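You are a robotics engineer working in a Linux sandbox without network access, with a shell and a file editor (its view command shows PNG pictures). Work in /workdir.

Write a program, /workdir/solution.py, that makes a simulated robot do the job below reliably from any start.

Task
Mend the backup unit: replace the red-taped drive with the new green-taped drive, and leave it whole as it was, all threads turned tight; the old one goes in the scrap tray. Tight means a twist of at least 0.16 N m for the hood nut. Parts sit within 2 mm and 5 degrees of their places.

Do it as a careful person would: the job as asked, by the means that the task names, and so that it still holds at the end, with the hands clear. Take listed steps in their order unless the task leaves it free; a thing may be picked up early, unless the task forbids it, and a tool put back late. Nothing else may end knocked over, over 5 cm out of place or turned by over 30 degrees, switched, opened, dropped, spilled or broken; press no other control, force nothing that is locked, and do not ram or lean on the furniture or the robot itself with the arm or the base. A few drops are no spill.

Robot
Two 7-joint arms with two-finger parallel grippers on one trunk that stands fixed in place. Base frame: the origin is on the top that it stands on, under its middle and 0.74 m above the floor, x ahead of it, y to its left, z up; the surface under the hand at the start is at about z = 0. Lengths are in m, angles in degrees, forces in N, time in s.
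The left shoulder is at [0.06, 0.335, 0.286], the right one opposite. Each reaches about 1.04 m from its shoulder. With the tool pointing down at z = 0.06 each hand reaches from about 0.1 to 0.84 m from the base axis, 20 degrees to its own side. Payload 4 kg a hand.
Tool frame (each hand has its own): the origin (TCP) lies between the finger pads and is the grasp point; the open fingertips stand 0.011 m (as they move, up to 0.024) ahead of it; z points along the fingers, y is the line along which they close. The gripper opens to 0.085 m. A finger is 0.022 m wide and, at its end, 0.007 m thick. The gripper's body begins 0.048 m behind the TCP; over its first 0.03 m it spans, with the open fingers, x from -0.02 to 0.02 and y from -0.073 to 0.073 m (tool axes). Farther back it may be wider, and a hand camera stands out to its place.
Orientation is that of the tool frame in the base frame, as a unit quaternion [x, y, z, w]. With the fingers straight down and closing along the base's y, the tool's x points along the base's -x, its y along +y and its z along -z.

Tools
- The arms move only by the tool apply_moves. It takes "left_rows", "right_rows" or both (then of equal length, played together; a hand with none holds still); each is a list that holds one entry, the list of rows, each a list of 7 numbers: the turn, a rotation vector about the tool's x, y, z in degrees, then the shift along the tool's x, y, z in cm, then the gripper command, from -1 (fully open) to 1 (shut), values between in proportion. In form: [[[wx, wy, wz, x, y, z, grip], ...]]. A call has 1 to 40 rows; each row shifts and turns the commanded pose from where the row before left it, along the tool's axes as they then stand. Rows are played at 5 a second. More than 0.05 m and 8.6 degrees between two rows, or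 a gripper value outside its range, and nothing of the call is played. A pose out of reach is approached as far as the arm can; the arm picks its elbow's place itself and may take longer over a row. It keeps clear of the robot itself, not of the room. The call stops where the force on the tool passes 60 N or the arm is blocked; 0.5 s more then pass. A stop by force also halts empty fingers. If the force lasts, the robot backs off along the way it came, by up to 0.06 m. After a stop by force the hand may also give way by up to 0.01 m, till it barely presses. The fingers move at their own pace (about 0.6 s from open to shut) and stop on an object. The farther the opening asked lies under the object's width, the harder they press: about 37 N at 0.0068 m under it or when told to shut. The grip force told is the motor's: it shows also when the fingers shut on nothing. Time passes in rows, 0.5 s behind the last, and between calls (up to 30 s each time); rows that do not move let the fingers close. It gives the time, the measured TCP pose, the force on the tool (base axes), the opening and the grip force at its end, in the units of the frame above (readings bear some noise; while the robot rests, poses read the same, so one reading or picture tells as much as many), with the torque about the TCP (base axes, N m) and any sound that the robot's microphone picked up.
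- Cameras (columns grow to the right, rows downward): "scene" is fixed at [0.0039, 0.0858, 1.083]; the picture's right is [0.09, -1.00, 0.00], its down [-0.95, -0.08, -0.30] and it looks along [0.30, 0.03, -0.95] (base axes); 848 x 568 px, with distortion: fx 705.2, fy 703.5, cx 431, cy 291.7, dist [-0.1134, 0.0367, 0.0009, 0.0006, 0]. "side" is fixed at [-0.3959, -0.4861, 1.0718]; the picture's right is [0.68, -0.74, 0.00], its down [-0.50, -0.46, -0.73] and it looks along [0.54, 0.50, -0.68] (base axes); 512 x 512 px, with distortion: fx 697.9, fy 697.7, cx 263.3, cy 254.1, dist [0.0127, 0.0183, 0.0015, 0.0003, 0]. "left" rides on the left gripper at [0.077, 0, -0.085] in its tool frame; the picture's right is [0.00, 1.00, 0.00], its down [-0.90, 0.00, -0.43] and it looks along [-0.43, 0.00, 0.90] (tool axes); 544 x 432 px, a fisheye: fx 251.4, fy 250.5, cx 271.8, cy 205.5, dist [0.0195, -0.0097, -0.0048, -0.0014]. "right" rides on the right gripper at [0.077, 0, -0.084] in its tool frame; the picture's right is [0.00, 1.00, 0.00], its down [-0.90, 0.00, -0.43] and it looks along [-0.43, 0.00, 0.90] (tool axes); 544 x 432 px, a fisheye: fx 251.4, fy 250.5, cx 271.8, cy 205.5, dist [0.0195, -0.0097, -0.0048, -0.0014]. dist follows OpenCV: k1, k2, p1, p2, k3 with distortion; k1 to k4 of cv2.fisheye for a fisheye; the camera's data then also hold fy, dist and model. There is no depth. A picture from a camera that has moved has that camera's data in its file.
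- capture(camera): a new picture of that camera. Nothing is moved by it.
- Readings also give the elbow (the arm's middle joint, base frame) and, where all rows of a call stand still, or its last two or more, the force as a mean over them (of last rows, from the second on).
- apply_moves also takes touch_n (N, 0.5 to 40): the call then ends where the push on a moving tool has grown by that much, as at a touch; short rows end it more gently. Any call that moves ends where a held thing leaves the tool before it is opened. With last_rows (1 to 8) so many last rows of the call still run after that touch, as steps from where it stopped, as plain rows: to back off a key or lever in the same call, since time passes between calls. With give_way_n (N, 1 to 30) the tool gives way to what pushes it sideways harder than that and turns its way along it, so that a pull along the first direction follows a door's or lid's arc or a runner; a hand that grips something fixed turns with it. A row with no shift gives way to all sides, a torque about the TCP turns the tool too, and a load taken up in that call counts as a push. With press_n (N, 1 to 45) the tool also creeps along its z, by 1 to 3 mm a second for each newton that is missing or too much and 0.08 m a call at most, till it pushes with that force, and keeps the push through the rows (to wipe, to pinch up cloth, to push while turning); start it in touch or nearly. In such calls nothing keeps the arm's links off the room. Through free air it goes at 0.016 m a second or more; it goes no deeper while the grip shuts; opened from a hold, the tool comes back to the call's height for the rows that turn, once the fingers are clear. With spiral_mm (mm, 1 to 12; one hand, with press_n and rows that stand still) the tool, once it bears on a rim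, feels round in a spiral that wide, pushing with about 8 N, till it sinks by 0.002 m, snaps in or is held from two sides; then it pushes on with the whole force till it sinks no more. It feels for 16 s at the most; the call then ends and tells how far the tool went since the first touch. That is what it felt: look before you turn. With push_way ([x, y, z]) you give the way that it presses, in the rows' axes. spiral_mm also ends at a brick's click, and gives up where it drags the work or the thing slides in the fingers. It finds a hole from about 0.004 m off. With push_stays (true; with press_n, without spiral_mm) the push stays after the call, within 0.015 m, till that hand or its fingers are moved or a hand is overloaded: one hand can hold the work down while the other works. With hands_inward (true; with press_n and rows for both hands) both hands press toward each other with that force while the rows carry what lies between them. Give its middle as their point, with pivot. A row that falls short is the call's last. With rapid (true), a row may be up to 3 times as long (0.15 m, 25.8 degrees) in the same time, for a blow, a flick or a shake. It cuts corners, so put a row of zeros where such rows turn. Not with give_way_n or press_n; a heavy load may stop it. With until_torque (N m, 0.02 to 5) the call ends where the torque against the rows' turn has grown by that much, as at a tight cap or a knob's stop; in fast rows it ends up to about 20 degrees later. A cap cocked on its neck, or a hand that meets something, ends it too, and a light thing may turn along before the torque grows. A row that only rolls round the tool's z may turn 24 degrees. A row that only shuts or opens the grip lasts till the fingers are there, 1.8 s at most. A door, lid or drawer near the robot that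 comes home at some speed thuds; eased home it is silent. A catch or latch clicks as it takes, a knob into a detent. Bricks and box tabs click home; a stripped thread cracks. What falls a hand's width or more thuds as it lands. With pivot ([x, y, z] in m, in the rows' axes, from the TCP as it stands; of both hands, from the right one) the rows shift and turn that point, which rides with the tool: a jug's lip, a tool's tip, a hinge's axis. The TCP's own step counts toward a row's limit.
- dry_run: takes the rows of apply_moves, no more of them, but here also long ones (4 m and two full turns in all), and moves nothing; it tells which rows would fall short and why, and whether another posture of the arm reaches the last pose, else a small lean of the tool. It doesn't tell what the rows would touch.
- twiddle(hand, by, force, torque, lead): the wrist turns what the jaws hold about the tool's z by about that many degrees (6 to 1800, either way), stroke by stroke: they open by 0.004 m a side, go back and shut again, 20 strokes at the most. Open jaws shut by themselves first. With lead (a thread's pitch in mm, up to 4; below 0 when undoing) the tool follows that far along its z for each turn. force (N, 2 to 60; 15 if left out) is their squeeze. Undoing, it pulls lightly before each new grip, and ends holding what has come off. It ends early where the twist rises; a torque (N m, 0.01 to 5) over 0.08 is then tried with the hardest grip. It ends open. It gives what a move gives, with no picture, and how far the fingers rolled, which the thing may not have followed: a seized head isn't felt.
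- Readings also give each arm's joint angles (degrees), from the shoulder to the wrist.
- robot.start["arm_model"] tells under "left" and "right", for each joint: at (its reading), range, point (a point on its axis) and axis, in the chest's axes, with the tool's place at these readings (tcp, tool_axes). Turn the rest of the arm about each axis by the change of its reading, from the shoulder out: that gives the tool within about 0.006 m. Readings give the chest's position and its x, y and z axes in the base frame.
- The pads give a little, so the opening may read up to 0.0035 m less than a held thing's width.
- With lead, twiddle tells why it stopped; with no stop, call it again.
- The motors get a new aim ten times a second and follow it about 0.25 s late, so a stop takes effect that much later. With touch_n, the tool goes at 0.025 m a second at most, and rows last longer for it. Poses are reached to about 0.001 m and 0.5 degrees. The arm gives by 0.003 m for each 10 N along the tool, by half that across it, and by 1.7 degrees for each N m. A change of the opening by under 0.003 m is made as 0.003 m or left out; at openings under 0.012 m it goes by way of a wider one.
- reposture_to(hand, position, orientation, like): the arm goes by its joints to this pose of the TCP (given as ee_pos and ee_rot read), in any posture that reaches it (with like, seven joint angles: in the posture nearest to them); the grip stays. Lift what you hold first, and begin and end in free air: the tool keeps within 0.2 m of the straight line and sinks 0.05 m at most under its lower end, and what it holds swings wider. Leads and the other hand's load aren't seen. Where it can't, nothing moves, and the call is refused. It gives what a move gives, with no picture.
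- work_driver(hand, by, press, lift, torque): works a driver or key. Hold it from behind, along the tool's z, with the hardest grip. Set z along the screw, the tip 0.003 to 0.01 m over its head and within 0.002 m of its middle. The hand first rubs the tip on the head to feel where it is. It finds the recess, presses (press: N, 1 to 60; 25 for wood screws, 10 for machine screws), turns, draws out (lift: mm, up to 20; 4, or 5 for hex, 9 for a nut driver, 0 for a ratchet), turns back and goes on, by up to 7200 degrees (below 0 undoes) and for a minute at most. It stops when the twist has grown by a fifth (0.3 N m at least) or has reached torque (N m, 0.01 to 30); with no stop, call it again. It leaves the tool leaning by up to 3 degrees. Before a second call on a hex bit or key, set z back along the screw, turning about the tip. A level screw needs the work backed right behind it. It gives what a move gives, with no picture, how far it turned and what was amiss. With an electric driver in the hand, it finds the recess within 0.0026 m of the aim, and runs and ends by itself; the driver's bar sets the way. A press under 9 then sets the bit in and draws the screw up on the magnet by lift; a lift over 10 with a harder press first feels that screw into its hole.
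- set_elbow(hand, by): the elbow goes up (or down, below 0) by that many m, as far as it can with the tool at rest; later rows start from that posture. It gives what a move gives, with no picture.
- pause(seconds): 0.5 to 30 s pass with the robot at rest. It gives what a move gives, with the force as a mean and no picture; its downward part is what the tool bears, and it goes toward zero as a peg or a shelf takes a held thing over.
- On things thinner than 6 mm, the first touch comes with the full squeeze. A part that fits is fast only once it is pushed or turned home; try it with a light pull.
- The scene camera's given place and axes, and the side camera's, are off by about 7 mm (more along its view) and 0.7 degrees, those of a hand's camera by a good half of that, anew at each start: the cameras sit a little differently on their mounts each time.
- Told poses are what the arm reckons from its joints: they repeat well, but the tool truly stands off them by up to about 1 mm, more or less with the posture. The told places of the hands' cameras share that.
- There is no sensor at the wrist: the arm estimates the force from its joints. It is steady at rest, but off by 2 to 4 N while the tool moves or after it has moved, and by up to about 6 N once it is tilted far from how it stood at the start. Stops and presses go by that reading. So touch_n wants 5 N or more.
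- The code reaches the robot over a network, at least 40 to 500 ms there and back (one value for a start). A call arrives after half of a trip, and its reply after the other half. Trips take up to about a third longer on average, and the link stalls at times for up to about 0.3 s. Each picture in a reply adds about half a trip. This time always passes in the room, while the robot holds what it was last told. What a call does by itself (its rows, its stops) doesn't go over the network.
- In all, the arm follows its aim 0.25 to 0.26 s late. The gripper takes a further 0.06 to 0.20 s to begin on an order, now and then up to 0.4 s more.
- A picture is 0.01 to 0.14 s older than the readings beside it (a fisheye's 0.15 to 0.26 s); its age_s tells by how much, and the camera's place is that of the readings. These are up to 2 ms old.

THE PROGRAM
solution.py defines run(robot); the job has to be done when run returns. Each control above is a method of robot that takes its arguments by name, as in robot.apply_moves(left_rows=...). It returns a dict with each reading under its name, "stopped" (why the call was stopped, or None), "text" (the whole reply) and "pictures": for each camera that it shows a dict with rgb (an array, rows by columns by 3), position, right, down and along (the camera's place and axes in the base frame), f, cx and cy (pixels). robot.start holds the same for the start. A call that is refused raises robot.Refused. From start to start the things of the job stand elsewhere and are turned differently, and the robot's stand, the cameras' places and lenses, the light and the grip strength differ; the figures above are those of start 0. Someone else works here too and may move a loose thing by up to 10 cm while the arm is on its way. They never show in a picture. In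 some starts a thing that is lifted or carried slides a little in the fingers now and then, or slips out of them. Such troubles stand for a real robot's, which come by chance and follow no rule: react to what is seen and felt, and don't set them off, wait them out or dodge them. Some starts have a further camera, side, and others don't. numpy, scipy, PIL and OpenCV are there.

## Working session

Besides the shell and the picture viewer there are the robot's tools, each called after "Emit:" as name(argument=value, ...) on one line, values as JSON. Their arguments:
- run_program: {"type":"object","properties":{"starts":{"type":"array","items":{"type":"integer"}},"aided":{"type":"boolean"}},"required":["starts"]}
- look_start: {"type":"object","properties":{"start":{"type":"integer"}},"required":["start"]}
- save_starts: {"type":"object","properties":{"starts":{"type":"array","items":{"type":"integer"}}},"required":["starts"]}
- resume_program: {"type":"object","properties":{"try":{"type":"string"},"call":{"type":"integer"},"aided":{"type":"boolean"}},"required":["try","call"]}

Start 0 reads:
t: 0.0
left_ee_pos: [0.4223, 0.5059, 0.3475]
left_ee_rot: [0.0, 1.0, 0.001, -0.001]
left_ft_force: [0.0, 0.0, 0.0]
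left_ft_torque: [0.0, 0.0, 0.0]
left_grip_width: 0.0852
left_grip_force: 0.1
left_joint angles: [-2.1, 13.1, 31.0, 85.5, -6.6, 83.3, -146.8]
left_elbow: [0.1581, 0.3399, 0.6952]
right_ee_pos: [0.4586, 0.0342, 0.3595]
right_ee_rot: [0.0, 1.0, 0.001, 0.0]
right_ft_force: [0.0, 0.0, 0.0]
right_ft_torque: [0.0, 0.0, 0.0]
right_grip_width: 0.0852
right_grip_force: 0.0
right_joint angles: [33.8, 33.9, -18.9, 51.7, 10.4, 95.7, 131.4]
right_elbow: [0.2571, -0.2049, 0.636]
chest position: [0.0001, 0.0001, 0.2859]
chest axes: [[1.0, 0.0004, 0.0], [-0.0004, 1.0, 0.0], [0.0, 0.0, 1.0]]
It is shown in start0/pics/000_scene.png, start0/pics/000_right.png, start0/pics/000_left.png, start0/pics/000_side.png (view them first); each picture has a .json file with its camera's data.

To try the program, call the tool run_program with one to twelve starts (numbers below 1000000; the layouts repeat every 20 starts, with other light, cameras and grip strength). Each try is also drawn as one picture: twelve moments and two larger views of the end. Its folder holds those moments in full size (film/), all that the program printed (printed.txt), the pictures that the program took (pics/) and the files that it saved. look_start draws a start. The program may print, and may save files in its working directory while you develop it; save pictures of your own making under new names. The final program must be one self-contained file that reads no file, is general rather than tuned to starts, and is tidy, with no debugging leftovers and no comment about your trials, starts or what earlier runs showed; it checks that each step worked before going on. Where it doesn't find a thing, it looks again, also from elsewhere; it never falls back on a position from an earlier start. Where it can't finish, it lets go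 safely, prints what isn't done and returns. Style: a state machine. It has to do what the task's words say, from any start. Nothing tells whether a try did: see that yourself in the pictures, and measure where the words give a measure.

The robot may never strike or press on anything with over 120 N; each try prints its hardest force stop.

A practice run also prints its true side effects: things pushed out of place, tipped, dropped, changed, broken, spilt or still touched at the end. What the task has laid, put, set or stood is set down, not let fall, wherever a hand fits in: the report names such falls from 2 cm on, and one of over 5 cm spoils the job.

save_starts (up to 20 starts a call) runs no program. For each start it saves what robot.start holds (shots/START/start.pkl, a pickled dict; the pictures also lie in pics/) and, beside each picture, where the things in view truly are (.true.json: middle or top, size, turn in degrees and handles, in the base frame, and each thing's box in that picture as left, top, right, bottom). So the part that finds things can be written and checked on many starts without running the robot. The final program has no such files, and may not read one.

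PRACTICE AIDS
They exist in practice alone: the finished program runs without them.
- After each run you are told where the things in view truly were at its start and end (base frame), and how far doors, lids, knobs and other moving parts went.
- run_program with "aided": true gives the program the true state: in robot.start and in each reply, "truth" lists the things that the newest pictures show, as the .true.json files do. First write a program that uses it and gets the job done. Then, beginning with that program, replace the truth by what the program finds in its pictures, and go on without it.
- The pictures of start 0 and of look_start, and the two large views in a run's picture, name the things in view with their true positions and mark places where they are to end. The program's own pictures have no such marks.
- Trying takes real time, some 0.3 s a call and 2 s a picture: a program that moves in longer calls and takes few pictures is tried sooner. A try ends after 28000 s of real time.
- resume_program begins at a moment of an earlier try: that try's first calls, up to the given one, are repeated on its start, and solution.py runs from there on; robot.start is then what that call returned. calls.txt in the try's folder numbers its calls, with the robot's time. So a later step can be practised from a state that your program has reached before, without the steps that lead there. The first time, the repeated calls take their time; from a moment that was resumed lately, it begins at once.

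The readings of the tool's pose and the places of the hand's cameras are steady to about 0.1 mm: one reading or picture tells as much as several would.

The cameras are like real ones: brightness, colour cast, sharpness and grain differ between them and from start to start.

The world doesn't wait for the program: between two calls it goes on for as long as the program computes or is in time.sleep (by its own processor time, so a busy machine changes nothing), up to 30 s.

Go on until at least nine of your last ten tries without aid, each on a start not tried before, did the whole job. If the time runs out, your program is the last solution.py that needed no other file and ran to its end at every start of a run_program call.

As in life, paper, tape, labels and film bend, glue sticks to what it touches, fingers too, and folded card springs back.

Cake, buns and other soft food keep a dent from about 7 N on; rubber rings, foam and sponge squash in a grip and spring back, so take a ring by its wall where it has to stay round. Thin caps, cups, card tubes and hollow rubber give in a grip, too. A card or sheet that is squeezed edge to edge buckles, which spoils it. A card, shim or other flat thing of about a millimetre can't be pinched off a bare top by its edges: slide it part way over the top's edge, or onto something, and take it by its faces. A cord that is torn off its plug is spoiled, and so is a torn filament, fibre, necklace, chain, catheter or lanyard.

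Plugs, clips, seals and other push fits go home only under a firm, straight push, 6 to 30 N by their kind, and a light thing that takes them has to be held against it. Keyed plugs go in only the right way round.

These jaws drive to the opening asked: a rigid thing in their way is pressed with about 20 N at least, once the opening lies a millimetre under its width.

```bash
cd /workdir; ls -laR . | head -50; cat start0/pics/*.json; nproc; free -g; python3 -V
```

```text
.:
total 16
drwxr-xr-x  4 agent agent 4096 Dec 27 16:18 .
drwxr-xr-x 22 root  root  4096 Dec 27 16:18 ..
drwxr-xr-x  2 agent agent 4096 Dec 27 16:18 pics
drwxr-xr-x  3 agent agent 4096 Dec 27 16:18 start0

./pics:
total 8
drwxr-xr-x 2 agent agent 4096 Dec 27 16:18 .
drwxr-xr-x 4 agent agent 4096 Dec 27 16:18 ..

./start0:
total 12
drwxr-xr-x 3 agent agent 4096 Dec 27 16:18 .
drwxr-xr-x 4 agent agent 4096 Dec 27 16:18 ..
drwxr-xr-x 2 agent agent 4096 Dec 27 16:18 pics

./start0/pics:
total 1672
drwxr-xr-x 2 agent agent   4096 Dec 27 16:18 .
drwxr-xr-x 3 agent agent   4096 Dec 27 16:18 ..
-rw-r--r-- 1 agent agent    271 Jan  1  1970 000_left.json
-rw-r--r-- 1 agent agent 308033 Jan  1  1970 000_left.png
-rw-r--r-- 1 agent agent    274 Jan  1  1970 000_right.json
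-rw-r--r-- 1 agent agent 362886 Jan  1  1970 000_right.png
-rw-r--r-- 1 agent agent    274 Jan  1  1970 000_scene.json
-rw-r--r-- 1 agent agent 586659 Jan  1  1970 000_scene.png
-rw-r--r-- 1 agent agent    275 Jan  1  1970 000_side.json
-rw-r--r-- 1 agent agent 418282 Jan  1  1970 000_side.png
{"position": [0.3448, 0.5044, 0.4317], "right": [0.0001, 1.0, 0.002], "down": [0.9037, -0.001, 0.4281], "along": [0.4281, 0.0018, -0.9037], "f": 251.4, "cx": 271.8, "cy": 205.5, "fy": 250.5, "dist": [0.0195, -0.0097, -0.0048, -0.0014], "model": "fisheye", "age_s": 0.245}{"position": [0.3804, 0.0343, 0.4441], "right": [-0.0005, 1.0, 0.0014], "down": [0.9027, -0.0001, 0.4303], "along": [0.4303, 0.0015, -0.9027], "f": 251.4, "cx": 271.8, "cy": 205.5, "fy": 250.5, "dist": [0.0195, -0.0097, -0.0048, -0.0014], "model": "fisheye", "age_s": 0.193}{"position": [0.0039, 0.0858, 1.083], "right": [0.0883, -0.9961, 0.0], "down": [-0.9512, -0.0844, -0.2967], "along": [0.2955, 0.0262, -0.955], "f": 705.2, "cx": 431.0, "cy": 291.7, "fy": 703.5, "dist": [-0.1134, 0.0367, 0.0009, 0.0006, 0], "model": "radial", "age_s": 0.048}{"position": [-0.3959, -0.4861, 1.0718], "right": [0.6778, -0.7353, 0.0], "down": [-0.4986, -0.4596, -0.735], "along": [0.5404, 0.4981, -0.6781], "f": 697.9, "cx": 263.3, "cy": 254.1, "fy": 697.7, "dist": [0.0127, 0.0183, 0.0015, 0.0003, 0], "model": "radial", "age_s": 0.07}2
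               total        used        free      shared  buff/cache   available
Mem:               3           0           3           0           0           3
Swap:              0           0           0
Python 3.13.15
```

View /workdir/start0/pics/000_scene.png

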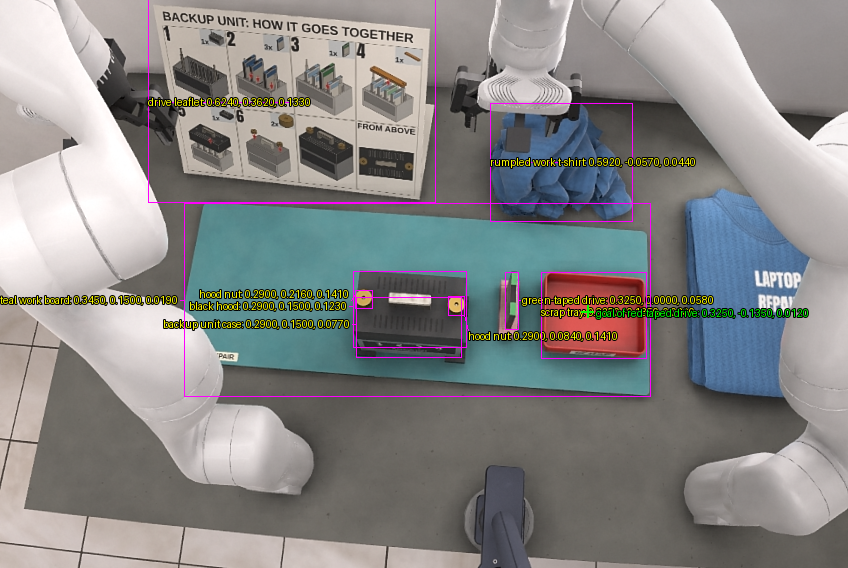

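View /workdir/start0/pics/000_right.png

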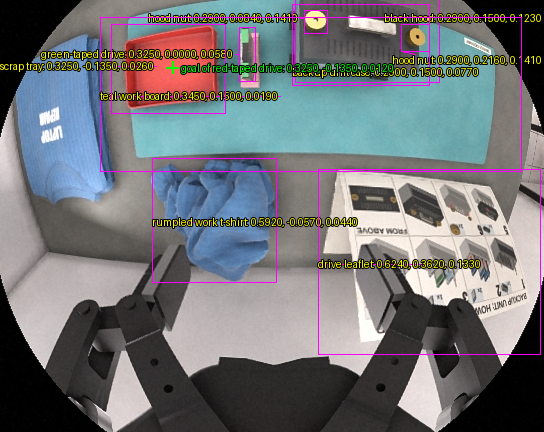

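View /workdir/start0/pics/000_left.png

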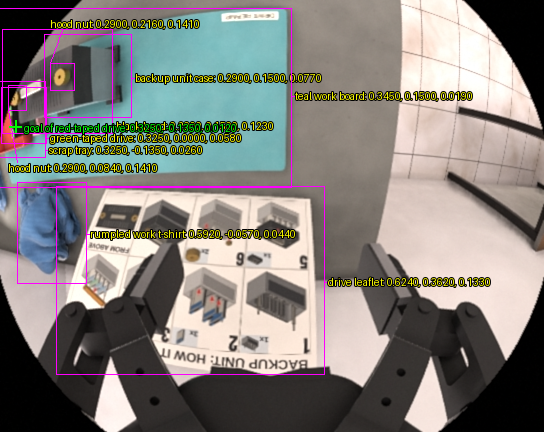

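View /workdir/start0/pics/000_side.png

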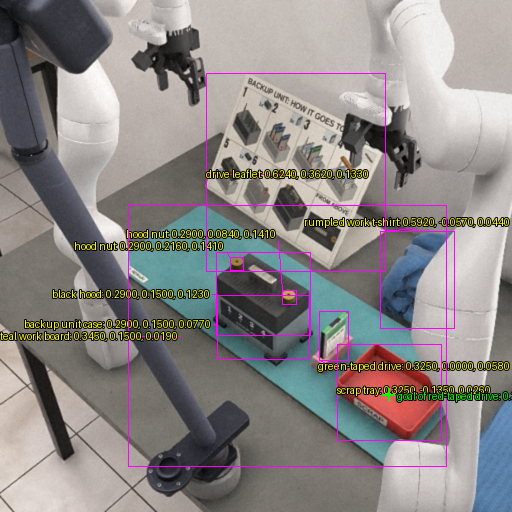

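Emit:
save_starts(starts=[0,1,2,3,4,5,6,7,8,9,10,11,12,13,14,15,16,17,18,19])

```text
shots/0: start.pkl, pics/000_scene.true.json, pics/000_right.true.json, pics/000_left.true.json, pics/000_side.true.json
shots/1: start.pkl, pics/000_scene.true.json, pics/000_right.true.json, pics/000_left.true.json, pics/000_side.true.json
shots/2: start.pkl, pics/000_scene.true.json, pics/000_right.true.json, pics/000_left.true.json, pics/000_side.true.json
shots/3: start.pkl, pics/000_scene.true.json, pics/000_right.true.json, pics/000_left.true.json, pics/000_side.true.json
shots/4: start.pkl, pics/000_scene.true.json, pics/000_right.true.json, pics/000_left.true.json, pics/000_side.true.json
shots/5: start.pkl, pics/000_scene.true.json, pics/000_right.true.json, pics/000_left.true.json, pics/000_side.true.json
shots/6: start.pkl, pics/000_scene.true.json, pics/000_right.true.json, pics/000_left.true.json, pics/000_side.true.json
shots/7: start.pkl, pics/000_scene.true.json, pics/000_right.true.json, pics/000_left.true.json, pics/000_side.true.json
shots/8: start.pkl, pics/000_scene.true.json, pics/000_right.true.json, pics/000_left.true.json, pics/000_side.true.json
shots/9: start.pkl, pics/000_scene.true.json, pics/000_right.true.json, pics/000_left.true.json, pics/000_side.true.json
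shots/10: start.pkl, pics/000_scene.true.json, pics/000_right.true.json, pics/000_left.true.json, pics/000_side.true.json
shots/11: start.pkl, pics/000_scene.true.json, pics/000_right.true.json, pics/000_left.true.json, pics/000_side.true.json
shots/12: start.pkl, pics/000_scene.true.json, pics/000_right.true.json, pics/000_left.true.json, pics/000_side.true.json
shots/13: start.pkl, pics/000_scene.true.json, pics/000_right.true.json, pics/000_left.true.json, pics/000_side.true.json
shots/14: start.pkl, pics/000_scene.true.json, pics/000_right.true.json, pics/000_left.true.json, pics/000_side.true.json
shots/15: start.pkl, pics/000_scene.true.json, pics/000_right.true.json, pics/000_left.true.json, pics/000_side.true.json
shots/16: start.pkl, pics/000_scene.true.json, pics/000_right.true.json, pics/000_left.true.json, pics/000_side.true.json
shots/17: start.pkl, pics/000_scene.true.json, pics/000_right.true.json, pics/000_left.true.json, pics/000_side.true.json
shots/18: start.pkl, pics/000_scene.true.json, pics/000_right.true.json, pics/000_left.true.json, pics/000_side.true.json
shots/19: start.pkl, pics/000_scene.true.json, pics/000_right.true.json, pics/000_left.true.json, pics/000_side.true.json
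```

```bash
cd /workdir; ls shots/0 shots/0/pics; cat shots/0/pics/000_scene.true.json; python3 -c "
import pickle
s=pickle.load(open('shots/0/start.pkl','rb'))
for k,v in s.items():
    if k=='pictures':
        for c,p in v.items(): print(c,{a:(b if a!='rgb' else b.shape) for a,b in p.items()})
    else: print(k,v)
"; pip list 2>/dev/null
```

```text
shots/0:
pics
start.pkl

shots/0/pics:
000_left.json
000_left.png
000_left.true.json
000_right.json
000_right.png
000_right.true.json
000_scene.json
000_scene.png
000_scene.true.json
000_side.json
000_side.png
000_side.true.json
{"time_s": 0.0, "things": [{"name": "black hood", "centre": [0.29, 0.15, 0.123], "size": [0.156, 0.092, 0.074], "yaw": -90.0, "tilt": 0, "foot_top_z": [0.086, 0.16], "box": [353, 271, 466, 347]}, {"name": "green-taped drive", "centre": [0.325, 0.0, 0.058], "size": [0.01, 0.07, 0.1], "yaw": -90.0, "tilt": 0, "foot_top_z": [0.008, 0.108], "box": [505, 272, 518, 329]}, {"name": "hood nut", "centre": [0.29, 0.216, 0.141], "size": [0.023, 0.023, 0.016], "yaw": -90.0, "tilt": 0, "foot_top_z": [0.133, 0.149], "box": [355, 290, 372, 308]}, {"name": "hood nut", "centre": [0.29, 0.084, 0.141], "size": [0.023, 0.023, 0.016], "yaw": -90.0, "tilt": 0, "foot_top_z": [0.133, 0.149], "box": [448, 296, 464, 315]}, {"name": "scrap", "top": [0.325, -0.135, 0.012], "size": [0.154, 0.119], "yaw": -90.0}, {"name": "rumpled work t-shirt", "centre": [0.592, -0.057, 0.044], "corners": [[0.502, 0.014, 0.003], [0.528, -0.205, 0.007], [0.677, -0.158, 0.002], [0.655, 0.019, 0.061]], "top_z": 0.144, "own_corners": [[0.498, -0.065, 0.003], [0.602, -0.039, 0.002], [0.511, -0.186, 0.012], [0.523, 0.002, 0.001]], "lies_open": 0.12, "neck": [0.702, -0.089, 0.005], "box": [490, 103, 632, 221]}, {"name": "drive leaflet", "centre": [0.624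, 0.362, 0.133], "size": [0.42, 0.193, 0.265], "yaw": -93.0, "tilt": 0, "foot_top_z": [0.0, 0.265], "box": [148, -1, 435, 202]}, {"name": "backup unit case", "centre": [0.29, 0.15, 0.077], "size": [0.156, 0.092, 0.137], "yaw": -90.0, "tilt": 0, "foot_top_z": [0.008, 0.145], "box": [356, 297, 461, 357]}, {"name": "teal work board", "centre": [0.345, 0.15, 0.019], "size": [0.76, 0.28, 0.038], "yaw": -90.0, "tilt": 0, "foot_top_z": [0.0, 0.038], "box": [184, 203, 650, 396]}, {"name": "scrap tray", "centre": [0.325, -0.135, 0.026], "size": [0.16, 0.125, 0.035], "yaw": -90.0, "tilt": 0, "foot_top_z": [0.008, 0.043], "box": [541, 272, 646, 358]}]}stopped None
text t: 0.0
left_ee_pos: [0.4223, 0.5059, 0.3475]
left_ee_rot: [0.0, 1.0, 0.001, -0.001]
left_ft_force: [0.0, 0.0, 0.0]
left_ft_torque: [0.0, 0.0, 0.0]
left_grip_width: 0.0852
left_grip_force: 0.1
left_joint angles: [-2.1, 13.1, 31.0, 85.5, -6.6, 83.3, -146.8]
left_elbow: [0.1581, 0.3399, 0.6952]
right_ee_pos: [0.4586, 0.0342, 0.3595]
right_ee_rot: [0.0, 1.0, 0.001, 0.0]
right_ft_force: [0.0, 0.0, 0.0]
right_ft_torque: [0.0, 0.0, 0.0]
right_grip_width: 0.0852
right_grip_force: 0.0
right_joint angles: [33.8, 33.9, -18.9, 51.7, 10.4, 95.7, 131.4]
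right_elbow: [0.2571, -0.2049, 0.636]
chest position: [0.0001, 0.0001, 0.2859]
chest axes: [[1.0, 0.0004, 0.0], [-0.0004, 1.0, 0.0], [0.0, 0.0, 1.0]]
t 0.0
left_ee_pos [0.4223, 0.5059, 0.3475]
left_ee_rot [0.0, 1.0, 0.001, -0.001]
left_ft_force [0.0, 0.0, 0.0]
left_ft_torque [0.0, 0.0, 0.0]
left_grip_width 0.0852
left_grip_force 0.1
left_joint angles [-2.1, 13.1, 31.0, 85.5, -6.6, 83.3, -146.8]
left_elbow [0.1581, 0.3399, 0.6952]
right_ee_pos [0.4586, 0.0342, 0.3595]
right_ee_rot [0.0, 1.0, 0.001, 0.0]
right_ft_force [0.0, 0.0, 0.0]
right_ft_torque [0.0, 0.0, 0.0]
right_grip_width 0.0852
right_grip_force 0.0
right_joint angles [33.8, 33.9, -18.9, 51.7, 10.4, 95.7, 131.4]
right_elbow [0.2571, -0.2049, 0.636]
chest position [0.0001, 0.0001, 0.2859]
chest axes [[1.0, 0.0004, 0.0], [-0.0004, 1.0, 0.0], [0.0, 0.0, 1.0]]
scene {'position': array([0.0039, 0.0858, 1.083 ]), 'right': array([ 0.0883, -0.9961,  0.    ]), 'down': array([-0.9512, -0.0844, -0.2967]), 'along': array([ 0.2955,  0.0262, -0.955 ]), 'f': 705.2, 'cx': 431.0, 'cy': 291.7, 'fy': 703.5, 'dist': array([-0.1134,  0.0367,  0.0009,  0.0006,  0.    ]), 'model': 'radial', 'age_s': 0.048, 'rgb': (568, 848, 3)}
right {'position': array([0.3804, 0.0343, 0.4441]), 'right': array([-5.0e-04,  1.0e+00,  1.4e-03]), 'down': array([ 9.027e-01, -1.000e-04,  4.303e-01]), 'along': array([ 0.4303,  0.0015, -0.9027]), 'f': 251.4, 'cx': 271.8, 'cy': 205.5, 'fy': 250.5, 'dist': array([ 0.0195, -0.0097, -0.0048, -0.0014]), 'model': 'fisheye', 'age_s': 0.193, 'rgb': (432, 544, 3)}
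left {'position': array([0.3448, 0.5044, 0.4317]), 'right': array([1.e-04, 1.e+00, 2.e-03]), 'down': array([ 0.9037, -0.001 ,  0.4281]), 'along': array([ 0.4281,  0.0018, -0.9037]), 'f': 251.4, 'cx': 271.8, 'cy': 205.5, 'fy': 250.5, 'dist': array([ 0.0195, -0.0097, -0.0048, -0.0014]), 'model': 'fisheye', 'age_s': 0.245, 'rgb': (432, 544, 3)}
side {'position': array([-0.3959, -0.4861,  1.0718]), 'right': array([ 0.6778, -0.7353,  0.    ]), 'down': array([-0.4986, -0.4596, -0.735 ]), 'along': array([ 0.5404,  0.4981, -0.6781]), 'f': 697.9, 'cx': 263.3, 'cy': 254.1, 'fy': 697.7, 'dist': array([0.0127, 0.0183, 0.0015, 0.0003, 0.    ]), 'model': 'radial', 'age_s': 0.07, 'rgb': (512, 512, 3)}
arm_model {'left': {'at': [-2.06, 13.12, 31.03, 85.53, -6.64, 83.28, -146.75], 'range': [[-175.0, 175.0], [-126.0, 126.0], [-175.0, 175.0], [2.0, 145.0], [-175.0, 175.0], [-117.0, 117.0], [-175.0, 175.0]], 'point': [[0.06, 0.33, -0.1283], [0.0598, 0.3354, 0.0], [0.1073, 0.3435, 0.2049], [0.1584, 0.3398, 0.4091], [0.335, 0.4479, 0.3837], [0.4231, 0.5054, 0.3712], [0.4228, 0.5055, 0.2038]], 'axis': [[0.0, 0.0, -1.0], [-0.0359, 0.9994, 0.0], [0.2269, 0.0081, 0.9739], [-0.5325, 0.8383, 0.117], [0.8307, 0.5441, -0.118], [-0.5478, 0.8366, 0.0022], [-0.002, 0.0013, -1.0]], 'slides': [False, False, False, False, False, False, False], 'tcp': [0.4225, 0.5056, 0.0617], 'tool_axes': [[-1.0, 0.0006, 0.002], [0.0006, 1.0, 0.0013], [-0.002, 0.0013, -1.0]]}, 'right': {'at': [33.81, 33.89, -18.86, 51.68, 10.42, 95.72, 131.41], 'range': [[-175.0, 175.0], [-126.0, 126.0], [-175.0, 175.0], [2.0, 145.0], [-175.0, 175.0], [-117.0, 117.0], [-175.0, 175.0]], 'point': [[0.06, -0.33, -0.1283], [0.063, -0.3345, 0.0], [0.164, -0.2745, 0.1747], [0.2567, -0.2052, 0.3505], [0.3891, -0.0456, 0.3726], [0.4587, 0.0335, 0.3833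], [0.4587, 0.0338, 0.2159]], 'axis': [[0.0, 0.0, 1.0], [-0.5564, 0.8309, 0.0], [-0.4633, -0.3102, -0.8302], [-0.7495, 0.637, 0.1802], [-0.6583, -0.746, -0.1008], [-0.7498, 0.6616, 0.0003], [-0.0006, -0.001, 1.0]], 'slides': [False, False, False, False, False, False, False], 'tcp': [0.4588, 0.034, 0.0738], 'tool_axes': [[-1.0, 0.0002, -0.0006], [0.0002, 1.0, 0.001], [0.0006, 0.001, -1.0]]}}
```

```bash
cd /workdir; python3 -c "
import json,pickle,glob
for i in range(20):
    s=pickle.load(open(f'shots/{i}/start.pkl','rb'))
    print('---',i,list(s['pictures']), s['left_ee_pos'],s['right_ee_pos'],s['chest position'], s['pictures']['scene']['position'], s['pictures']['scene']['rgb'].shape)
    seen={}
    for f in glob.glob(f'shots/{i}/pics/*.true.json'):
        for t in json.load(open(f))['things']:
            k=(t['name'],tuple(t.get('centre',t.get('top'))))
            seen[k]=t
    for k in sorted(seen):
        t=seen[k]
        print('  ',k,t.get('size'),t.get('yaw'))
"
python3 -c "
import cv2,numpy as np,pickle
ims=[]
for i in range(20):
    s=pickle.load(open(f'shots/{i}/start.pkl','rb'))
    ims.append(cv2.resize(s['pictures']['scene']['rgb'][:,:,::-1],(636,426)))
for j in range(0,20,6):
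    L=ims[j:j+6]
    while len(L)<6: L.append(0*ims[0])
    cv2.imwrite(f'm{j}.png',np.vstack([np.hstack(L[:3]),np.hstack(L[3:])]))
"
```

```text
--- 0 ['scene', 'right', 'left', 'side'] [0.4223, 0.5059, 0.3475] [0.4586, 0.0342, 0.3595] [0.0001, 0.0001, 0.2859] [0.0039 0.0858 1.083 ] (568, 848, 3)
   ('backup unit case', (0.29, 0.15, 0.077)) [0.156, 0.092, 0.137] -90.0
   ('black hood', (0.29, 0.15, 0.123)) [0.156, 0.092, 0.074] -90.0
   ('drive leaflet', (0.624, 0.362, 0.133)) [0.42, 0.193, 0.265] -93.0
   ('green-taped drive', (0.325, 0.0, 0.058)) [0.01, 0.07, 0.1] -90.0
   ('hood nut', (0.29, 0.084, 0.141)) [0.023, 0.023, 0.016] -90.0
   ('hood nut', (0.29, 0.216, 0.141)) [0.023, 0.023, 0.016] -90.0
   ('rumpled work t-shirt', (0.592, -0.057, 0.044)) None None
   ('scrap', (0.325, -0.135, 0.012)) [0.154, 0.119] -90.0
   ('scrap tray', (0.325, -0.135, 0.026)) [0.16, 0.125, 0.035] -90.0
   ('teal work board', (0.345, 0.15, 0.019)) [0.76, 0.28, 0.038] -90.0
--- 1 ['scene', 'right', 'left', 'side'] [0.3879, 0.5043, 0.3446] [0.452, 0.0838, 0.3487] [0.0003, -0.0, 0.2859] [-0.3262 -0.4039  0.5343] (568, 848, 3)
   ('backup unit case', (0.29, 0.2, 0.077)) [0.156, 0.092, 0.137] -90.0
   ('black hood', (0.29, 0.2, 0.123)) [0.156, 0.092, 0.074] -90.0
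   ('drive leaflet', (0.6, 0.445, 0.133)) [0.42, 0.193, 0.265] -89.0
   ('green-taped drive', (0.325, 0.05, 0.058)) [0.01, 0.07, 0.1] -90.0
   ('hood nut', (0.29, 0.134, 0.141)) [0.023, 0.023, 0.016] -90.0
   ('hood nut', (0.29, 0.266, 0.141)) [0.023, 0.023, 0.016] -90.0
   ('rumpled work t-shirt', (0.592, -0.007, 0.044)) None None
   ('scrap', (0.325, -0.085, 0.012)) [0.154, 0.119] -90.0
   ('scrap tray', (0.325, -0.085, 0.026)) [0.16, 0.125, 0.035] -90.0
   ('teal work board', (0.345, 0.2, 0.019)) [0.76, 0.28, 0.038] -90.0
--- 2 ['scene', 'right', 'left', 'side'] [0.3907, 0.2432, 0.3168] [0.3731, -0.0447, 0.3045] [-0.0, 0.0001, 0.2857] [-8.990e-02  8.000e-04  8.017e-01] (568, 848, 3)
   ('backup unit case', (0.29, 0.1, 0.077)) [0.156, 0.092, 0.137] -90.0
   ('black hood', (0.29, 0.1, 0.123)) [0.156, 0.092, 0.074] -90.0
   ('drive leaflet', (0.616, 0.284, 0.133)) [0.42, 0.193, 0.265] -95.0
   ('green-taped drive', (0.325, -0.05, 0.058)) [0.01, 0.07, 0.1] -90.0
   ('hood nut', (0.29, 0.034, 0.141)) [0.023, 0.023, 0.016] -90.0
   ('hood nut', (0.29, 0.166, 0.141)) [0.023, 0.023, 0.016] -90.0
   ('rumpled work t-shirt', (0.592, -0.107, 0.044)) None None
   ('scrap', (0.325, -0.185, 0.012)) [0.154, 0.119] -90.0
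   ('scrap tray', (0.325, -0.185, 0.026)) [0.16, 0.125, 0.035] -90.0
   ('teal work board', (0.345, 0.1, 0.019)) [0.76, 0.28, 0.038] -90.0
--- 3 ['scene', 'right', 'left', 'side'] [0.4841, 0.3994, 0.3217] [0.4423, -0.1257, 0.3085] [-0.0, 0.0, 0.2857] [0.5987 0.8831 0.4133] (568, 848, 3)
   ('backup unit case', (0.29, 0.1, 0.077)) [0.156, 0.092, 0.137] -90.0
   ('black hood', (0.29, 0.1, 0.123)) [0.156, 0.092, 0.074] -90.0
   ('drive leaflet', (0.609, 0.269, 0.133)) [0.42, 0.193, 0.265] -90.0
   ('green-taped drive', (0.325, -0.05, 0.058)) [0.01, 0.07, 0.1] -90.0
   ('hood nut', (0.29, 0.034, 0.141)) [0.023, 0.023, 0.016] -90.0
   ('hood nut', (0.29, 0.166, 0.141)) [0.023, 0.023, 0.016] -90.0
   ('rumpled work t-shirt', (0.592, -0.107, 0.044)) None None
   ('scrap', (0.325, -0.185, 0.012)) [0.154, 0.119] -90.0
   ('scrap tray', (0.325, -0.185, 0.026)) [0.16, 0.125, 0.035] -90.0
   ('teal work board', (0.345, 0.1, 0.019)) [0.76, 0.28, 0.038] -90.0
--- 4 ['scene', 'right', 'left', 'side'] [0.4848, 0.3289, 0.3143] [0.3629, -0.0988, 0.3909] [0.0, 0.0, 0.2857] [0.0845 0.1903 1.0665] (568, 848, 3)
   ('backup unit case', (0.29, 0.1, 0.077)) [0.156, 0.092, 0.137] -90.0
   ('black hood', (0.29, 0.1, 0.123)) [0.156, 0.092, 0.074] -90.0
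   ('drive leaflet', (0.613, 0.26, 0.133)) [0.42, 0.193, 0.265] -87.0
   ('green-taped drive', (0.325, -0.05, 0.058)) [0.01, 0.07, 0.1] -90.0
   ('hood nut', (0.29, 0.034, 0.141)) [0.023, 0.023, 0.016] -90.0
   ('hood nut', (0.29, 0.166, 0.141)) [0.023, 0.023, 0.016] -90.0
   ('rumpled work t-shirt', (0.592, -0.107, 0.044)) None None
   ('scrap', (0.325, -0.185, 0.012)) [0.154, 0.119] -90.0
   ('scrap tray', (0.325, -0.185, 0.026)) [0.16, 0.125, 0.035] -90.0
   ('teal work board', (0.345, 0.1, 0.019)) [0.76, 0.28, 0.038] -90.0
--- 5 ['scene', 'right', 'left', 'side'] [0.4232, 0.3421, 0.365] [0.367, -0.082, 0.4097] [0.0, -0.0, 0.2858] [0.5522 0.8378 0.4753] (568, 848, 3)
   ('backup unit case', (0.29, 0.1, 0.077)) [0.156, 0.092, 0.137] -90.0
   ('black hood', (0.29, 0.1, 0.123)) [0.156, 0.092, 0.074] -90.0
   ('drive leaflet', (0.605, 0.217, 0.133)) [0.42, 0.193, 0.265] -92.0
   ('green-taped drive', (0.325, -0.05, 0.058)) [0.01, 0.07, 0.1] -90.0
   ('hood nut', (0.29, 0.034, 0.141)) [0.023, 0.023, 0.016] -90.0
   ('hood nut', (0.29, 0.166, 0.141)) [0.023, 0.023, 0.016] -90.0
   ('rumpled work t-shirt', (0.592, -0.107, 0.044)) None None
   ('scrap', (0.325, -0.185, 0.012)) [0.154, 0.119] -90.0
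   ('scrap tray', (0.325, -0.185, 0.026)) [0.16, 0.125, 0.035] -90.0
   ('teal work board', (0.345, 0.1, 0.019)) [0.76, 0.28, 0.038] -90.0
--- 6 ['scene', 'right', 'left', 'side'] [0.3727, 0.3957, 0.4121] [0.3734, 0.0401, 0.2831] [-0.0001, 0.0001, 0.2858] [0.1301 0.2909 1.1017] (568, 848, 3)
   ('backup unit case', (0.24, 0.15, 0.077)) [0.156, 0.092, 0.137] -90.0
   ('black hood', (0.24, 0.15, 0.123)) [0.156, 0.092, 0.074] -90.0
   ('drive leaflet', (0.565, 0.335, 0.133)) [0.42, 0.193, 0.265] -94.0
   ('green-taped drive', (0.275, 0.0, 0.058)) [0.01, 0.07, 0.1] -90.0
   ('hood nut', (0.24, 0.084, 0.141)) [0.023, 0.023, 0.016] -90.0
   ('hood nut', (0.24, 0.216, 0.141)) [0.023, 0.023, 0.016] -90.0
   ('rumpled work t-shirt', (0.542, -0.057, 0.044)) None None
   ('scrap', (0.275, -0.135, 0.012)) [0.154, 0.119] -90.0
   ('scrap tray', (0.275, -0.135, 0.026)) [0.16, 0.125, 0.035] -90.0
   ('teal work board', (0.295, 0.15, 0.019)) [0.76, 0.28, 0.038] -90.0
--- 7 ['scene', 'right', 'left', 'side'] [0.3671, 0.0818, 0.3464] [0.4194, -0.1893, 0.3684] [0.0002, -0.0001, 0.2859] [0.0485 0.0109 1.0873] (568, 848, 3)
   ('backup unit case', (0.29, 0.0, 0.077)) [0.156, 0.092, 0.137] -90.0
   ('black hood', (0.29, 0.0, 0.123)) [0.156, 0.092, 0.074] -90.0
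   ('drive leaflet', (0.627, 0.183, 0.133)) [0.42, 0.193, 0.265] -90.0
   ('green-taped drive', (0.325, -0.15, 0.058)) [0.01, 0.07, 0.1] -90.0
   ('hood nut', (0.29, -0.066, 0.141)) [0.023, 0.023, 0.016] -90.0
   ('hood nut', (0.29, 0.066, 0.141)) [0.023, 0.023, 0.016] -90.0
   ('rumpled work t-shirt', (0.592, -0.207, 0.044)) None None
   ('scrap', (0.325, -0.285, 0.012)) [0.154, 0.119] -90.0
   ('scrap tray', (0.325, -0.285, 0.026)) [0.16, 0.125, 0.035] -90.0
   ('teal work board', (0.345, 0.0, 0.019)) [0.76, 0.28, 0.038] -90.0
--- 8 ['scene', 'right', 'left', 'side'] [0.4221, 0.3424, 0.412] [0.444, -0.1191, 0.3158] [0.0002, -0.0001, 0.2857] [-0.3682 -0.5132  0.4111] (568, 848, 3)
   ('backup unit case', (0.29, 0.1, 0.077)) [0.156, 0.092, 0.137] -90.0
   ('black hood', (0.29, 0.1, 0.123)) [0.156, 0.092, 0.074] -90.0
   ('drive leaflet', (0.601, 0.315, 0.133)) [0.42, 0.193, 0.265] -91.0
   ('green-taped drive', (0.325, -0.05, 0.058)) [0.01, 0.07, 0.1] -90.0
   ('hood nut', (0.29, 0.034, 0.141)) [0.023, 0.023, 0.016] -90.0
   ('hood nut', (0.29, 0.166, 0.141)) [0.023, 0.023, 0.016] -90.0
   ('rumpled work t-shirt', (0.592, -0.107, 0.044)) None None
   ('scrap', (0.325, -0.185, 0.012)) [0.154, 0.119] -90.0
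   ('scrap tray', (0.325, -0.185, 0.026)) [0.16, 0.125, 0.035] -90.0
   ('teal work board', (0.345, 0.1, 0.019)) [0.76, 0.28, 0.038] -90.0
--- 9 ['scene', 'right', 'left', 'side'] [0.4186, 0.347, 0.4005] [0.4555, -0.0605, 0.3778] [-0.0002, -0.0001, 0.2857] [0.0486 0.0688 1.0671] (568, 848, 3)
   ('backup unit case', (0.29, 0.1, 0.077)) [0.156, 0.092, 0.137] -90.0
   ('black hood', (0.29, 0.1, 0.123)) [0.156, 0.092, 0.074] -90.0
   ('drive leaflet', (0.632, 0.234, 0.133)) [0.42, 0.193, 0.265] -89.0
   ('green-taped drive', (0.325, -0.05, 0.058)) [0.01, 0.07, 0.1] -90.0
   ('hood nut', (0.29, 0.034, 0.141)) [0.023, 0.023, 0.016] -90.0
   ('hood nut', (0.29, 0.166, 0.141)) [0.023, 0.023, 0.016] -90.0
   ('rumpled work t-shirt', (0.592, -0.107, 0.044)) None None
   ('scrap', (0.325, -0.185, 0.012)) [0.154, 0.119] -90.0
   ('scrap tray', (0.325, -0.185, 0.026)) [0.16, 0.125, 0.035] -90.0
   ('teal work board', (0.345, 0.1, 0.019)) [0.76, 0.28, 0.038] -90.0
--- 10 ['scene', 'right', 'left', 'side'] [0.4867, 0.3954, 0.3225] [0.368, -0.0786, 0.4088] [-0.0, -0.0001, 0.2857] [0.5145 0.8689 0.3824] (568, 848, 3)
   ('backup unit case', (0.29, 0.1, 0.077)) [0.156, 0.092, 0.137] -90.0
   ('black hood', (0.29, 0.1, 0.123)) [0.156, 0.092, 0.074] -90.0
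   ('drive leaflet', (0.623, 0.215, 0.133)) [0.42, 0.193, 0.265] -86.0
   ('green-taped drive', (0.325, -0.05, 0.058)) [0.01, 0.07, 0.1] -90.0
   ('hood nut', (0.29, 0.034, 0.141)) [0.023, 0.023, 0.016] -90.0
   ('hood nut', (0.29, 0.166, 0.141)) [0.023, 0.023, 0.016] -90.0
   ('rumpled work t-shirt', (0.592, -0.107, 0.044)) None None
   ('scrap', (0.325, -0.185, 0.012)) [0.154, 0.119] -90.0
   ('scrap tray', (0.325, -0.185, 0.026)) [0.16, 0.125, 0.035] -90.0
   ('teal work board', (0.345, 0.1, 0.019)) [0.76, 0.28, 0.038] -90.0
--- 11 ['scene', 'right', 'left', 'side'] [0.4604, 0.2883, 0.361] [0.4574, -0.0448, 0.3749] [-0.0, 0.0001, 0.2858] [0.5488 0.0819 1.4491] (568, 848, 3)
   ('backup unit case', (0.29, 0.1, 0.077)) [0.156, 0.092, 0.137] -90.0
   ('black hood', (0.29, 0.1, 0.123)) [0.156, 0.092, 0.074] -90.0
   ('drive leaflet', (0.605, 0.337, 0.133)) [0.42, 0.193, 0.265] -88.0
   ('green-taped drive', (0.325, -0.05, 0.058)) [0.01, 0.07, 0.1] -90.0
   ('hood nut', (0.29, 0.034, 0.141)) [0.023, 0.023, 0.016] -90.0
   ('hood nut', (0.29, 0.166, 0.141)) [0.023, 0.023, 0.016] -90.0
   ('rumpled work t-shirt', (0.592, -0.107, 0.044)) None None
   ('scrap', (0.325, -0.185, 0.012)) [0.154, 0.119] -90.0
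   ('scrap tray', (0.325, -0.185, 0.026)) [0.16, 0.125, 0.035] -90.0
   ('teal work board', (0.345, 0.1, 0.019)) [0.76, 0.28, 0.038] -90.0
--- 12 ['scene', 'right', 'left', 'side'] [0.4475, 0.4871, 0.3163] [0.3758, -0.0086, 0.3219] [0.0002, 0.0001, 0.2857] [-5.0000e-04  1.4240e-01  1.0489e+00] (568, 848, 3)
   ('backup unit case', (0.24, 0.15, 0.077)) [0.156, 0.092, 0.137] -90.0
   ('black hood', (0.24, 0.15, 0.123)) [0.156, 0.092, 0.074] -90.0
   ('drive leaflet', (0.572, 0.268, 0.133)) [0.42, 0.193, 0.265] -88.0
   ('green-taped drive', (0.275, 0.0, 0.058)) [0.01, 0.07, 0.1] -90.0
   ('hood nut', (0.24, 0.084, 0.141)) [0.023, 0.023, 0.016] -90.0
   ('hood nut', (0.24, 0.216, 0.141)) [0.023, 0.023, 0.016] -90.0
   ('rumpled work t-shirt', (0.542, -0.057, 0.044)) None None
   ('scrap', (0.275, -0.135, 0.012)) [0.154, 0.119] -90.0
   ('scrap tray', (0.275, -0.135, 0.026)) [0.16, 0.125, 0.035] -90.0
   ('teal work board', (0.295, 0.15, 0.019)) [0.76, 0.28, 0.038] -90.0
--- 13 ['scene', 'right', 'left', 'side'] [0.4117, 0.4736, 0.3809] [0.4524, 0.0822, 0.3324] [-0.0001, -0.0002, 0.2858] [-0.2541 -0.4628  0.5412] (568, 848, 3)
   ('backup unit case', (0.29, 0.2, 0.077)) [0.156, 0.092, 0.137] -90.0
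   ('black hood', (0.29, 0.2, 0.123)) [0.156, 0.092, 0.074] -90.0
   ('drive leaflet', (0.63, 0.403, 0.133)) [0.42, 0.193, 0.265] -91.0
   ('green-taped drive', (0.325, 0.05, 0.058)) [0.01, 0.07, 0.1] -90.0
   ('hood nut', (0.29, 0.134, 0.141)) [0.023, 0.023, 0.016] -90.0
   ('hood nut', (0.29, 0.266, 0.141)) [0.023, 0.023, 0.016] -90.0
   ('rumpled work t-shirt', (0.592, -0.007, 0.044)) None None
   ('scrap', (0.325, -0.085, 0.012)) [0.154, 0.119] -90.0
   ('scrap tray', (0.325, -0.085, 0.026)) [0.16, 0.125, 0.035] -90.0
   ('teal work board', (0.345, 0.2, 0.019)) [0.76, 0.28, 0.038] -90.0
--- 14 ['scene', 'right', 'left', 'side'] [0.4275, 0.1686, 0.3687] [0.3496, -0.1396, 0.3904] [0.0001, 0.0003, 0.2858] [-0.0924 -0.0166  0.8012] (568, 848, 3)
   ('backup unit case', (0.24, 0.05, 0.077)) [0.156, 0.092, 0.137] -90.0
   ('black hood', (0.24, 0.05, 0.123)) [0.156, 0.092, 0.074] -90.0
   ('drive leaflet', (0.582, 0.214, 0.133)) [0.42, 0.193, 0.265] -89.0
   ('green-taped drive', (0.275, -0.1, 0.058)) [0.01, 0.07, 0.1] -90.0
   ('hood nut', (0.24, -0.016, 0.141)) [0.023, 0.023, 0.016] -90.0
   ('hood nut', (0.24, 0.116, 0.141)) [0.023, 0.023, 0.016] -90.0
   ('rumpled work t-shirt', (0.542, -0.157, 0.044)) None None
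   ('scrap', (0.275, -0.235, 0.012)) [0.154, 0.119] -90.0
   ('scrap tray', (0.275, -0.235, 0.026)) [0.16, 0.125, 0.035] -90.0
   ('teal work board', (0.295, 0.05, 0.019)) [0.76, 0.28, 0.038] -90.0
--- 15 ['scene', 'right', 'left', 'side'] [0.3804, 0.2584, 0.3276] [0.3715, -0.0576, 0.3279] [-0.0, 0.0001, 0.2858] [-0.1011  0.0027  0.7924] (568, 848, 3)
   ('backup unit case', (0.24, 0.1, 0.077)) [0.156, 0.092, 0.137] -90.0
   ('black hood', (0.24, 0.1, 0.123)) [0.156, 0.092, 0.074] -90.0
   ('drive leaflet', (0.565, 0.213, 0.133)) [0.42, 0.193, 0.265] -86.0
   ('green-taped drive', (0.275, -0.05, 0.058)) [0.01, 0.07, 0.1] -90.0
   ('hood nut', (0.24, 0.034, 0.141)) [0.023, 0.023, 0.016] -90.0
   ('hood nut', (0.24, 0.166, 0.141)) [0.023, 0.023, 0.016] -90.0
   ('rumpled work t-shirt', (0.542, -0.107, 0.044)) None None
   ('scrap', (0.275, -0.185, 0.012)) [0.154, 0.119] -90.0
   ('scrap tray', (0.275, -0.185, 0.026)) [0.16, 0.125, 0.035] -90.0
   ('teal work board', (0.295, 0.1, 0.019)) [0.76, 0.28, 0.038] -90.0
--- 16 ['scene', 'right', 'left', 'side'] [0.4509, 0.4356, 0.3292] [0.3754, 0.0003, 0.2832] [-0.0003, -0.0001, 0.2858] [0.0463 0.0961 1.0791] (568, 848, 3)
   ('backup unit case', (0.29, 0.15, 0.077)) [0.156, 0.092, 0.137] -90.0
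   ('black hood', (0.29, 0.15, 0.123)) [0.156, 0.092, 0.074] -90.0
   ('drive leaflet', (0.62, 0.321, 0.133)) [0.42, 0.193, 0.265] -89.0
   ('green-taped drive', (0.325, 0.0, 0.058)) [0.01, 0.07, 0.1] -90.0
   ('hood nut', (0.29, 0.084, 0.141)) [0.023, 0.023, 0.016] -90.0
   ('hood nut', (0.29, 0.216, 0.141)) [0.023, 0.023, 0.016] -90.0
   ('rumpled work t-shirt', (0.592, -0.057, 0.044)) None None
   ('scrap', (0.325, -0.135, 0.012)) [0.154, 0.119] -90.0
   ('scrap tray', (0.325, -0.135, 0.026)) [0.16, 0.125, 0.035] -90.0
   ('teal work board', (0.345, 0.15, 0.019)) [0.76, 0.28, 0.038] -90.0
--- 17 ['scene', 'right', 'left', 'side'] [0.379, 0.2601, 0.3735] [0.3709, -0.0608, 0.3184] [-0.0, -0.0001, 0.2858] [0.5758 0.9071 0.5425] (568, 848, 3)
   ('backup unit case', (0.29, 0.1, 0.077)) [0.156, 0.092, 0.137] -90.0
   ('black hood', (0.29, 0.1, 0.123)) [0.156, 0.092, 0.074] -90.0
   ('drive leaflet', (0.615, 0.338, 0.133)) [0.42, 0.193, 0.265] -87.0
   ('green-taped drive', (0.325, -0.05, 0.058)) [0.01, 0.07, 0.1] -90.0
   ('hood nut', (0.29, 0.034, 0.141)) [0.023, 0.023, 0.016] -90.0
   ('hood nut', (0.29, 0.166, 0.141)) [0.023, 0.023, 0.016] -90.0
   ('rumpled work t-shirt', (0.592, -0.107, 0.044)) None None
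   ('scrap', (0.325, -0.185, 0.012)) [0.154, 0.119] -90.0
   ('scrap tray', (0.325, -0.185, 0.026)) [0.16, 0.125, 0.035] -90.0
   ('teal work board', (0.345, 0.1, 0.019)) [0.76, 0.28, 0.038] -90.0
--- 18 ['scene', 'right', 'left', 'side'] [0.4105, 0.3557, 0.4001] [0.3748, 0.0323, 0.3416] [-0.0001, -0.0001, 0.286] [0.6156 0.8659 0.5395] (568, 848, 3)
   ('backup unit case', (0.29, 0.15, 0.077)) [0.156, 0.092, 0.137] -90.0
   ('black hood', (0.29, 0.15, 0.123)) [0.156, 0.092, 0.074] -90.0
   ('drive leaflet', (0.617, 0.304, 0.133)) [0.42, 0.193, 0.265] -87.0
   ('green-taped drive', (0.325, 0.0, 0.058)) [0.01, 0.07, 0.1] -90.0
   ('hood nut', (0.29, 0.084, 0.141)) [0.023, 0.023, 0.016] -90.0
   ('hood nut', (0.29, 0.216, 0.141)) [0.023, 0.023, 0.016] -90.0
   ('rumpled work t-shirt', (0.592, -0.057, 0.044)) None None
   ('scrap', (0.288, -0.092, 0.012)) [0.154, 0.119] 9.0
   ('scrap tray', (0.288, -0.092, 0.026)) [0.16, 0.125, 0.035] 9.0
   ('teal work board', (0.345, 0.15, 0.019)) [0.76, 0.28, 0.038] -90.0
--- 19 ['scene', 'right', 'left', 'side'] [0.4531, 0.3799, 0.4074] [0.3653, -0.0903, 0.3769] [-0.0002, 0.0, 0.2858] [0.5443 0.8635 0.5233] (568, 848, 3)
   ('backup unit case', (0.29, 0.1, 0.077)) [0.156, 0.092, 0.137] -90.0
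   ('black hood', (0.29, 0.1, 0.123)) [0.156, 0.092, 0.074] -90.0
   ('drive leaflet', (0.617, 0.273, 0.133)) [0.42, 0.193, 0.265] -86.0
   ('green-taped drive', (0.325, -0.05, 0.058)) [0.01, 0.07, 0.1] -90.0
   ('hood nut', (0.29, 0.034, 0.141)) [0.023, 0.023, 0.016] -90.0
   ('hood nut', (0.29, 0.166, 0.141)) [0.023, 0.023, 0.016] -90.0
   ('rumpled work t-shirt', (0.592, -0.107, 0.044)) None None
   ('scrap', (0.325, -0.185, 0.012)) [0.154, 0.119] -90.0
   ('scrap tray', (0.325, -0.185, 0.026)) [0.16, 0.125, 0.035] -90.0
   ('teal work board', (0.345, 0.1, 0.019)) [0.76, 0.28, 0.038] -90.0
```

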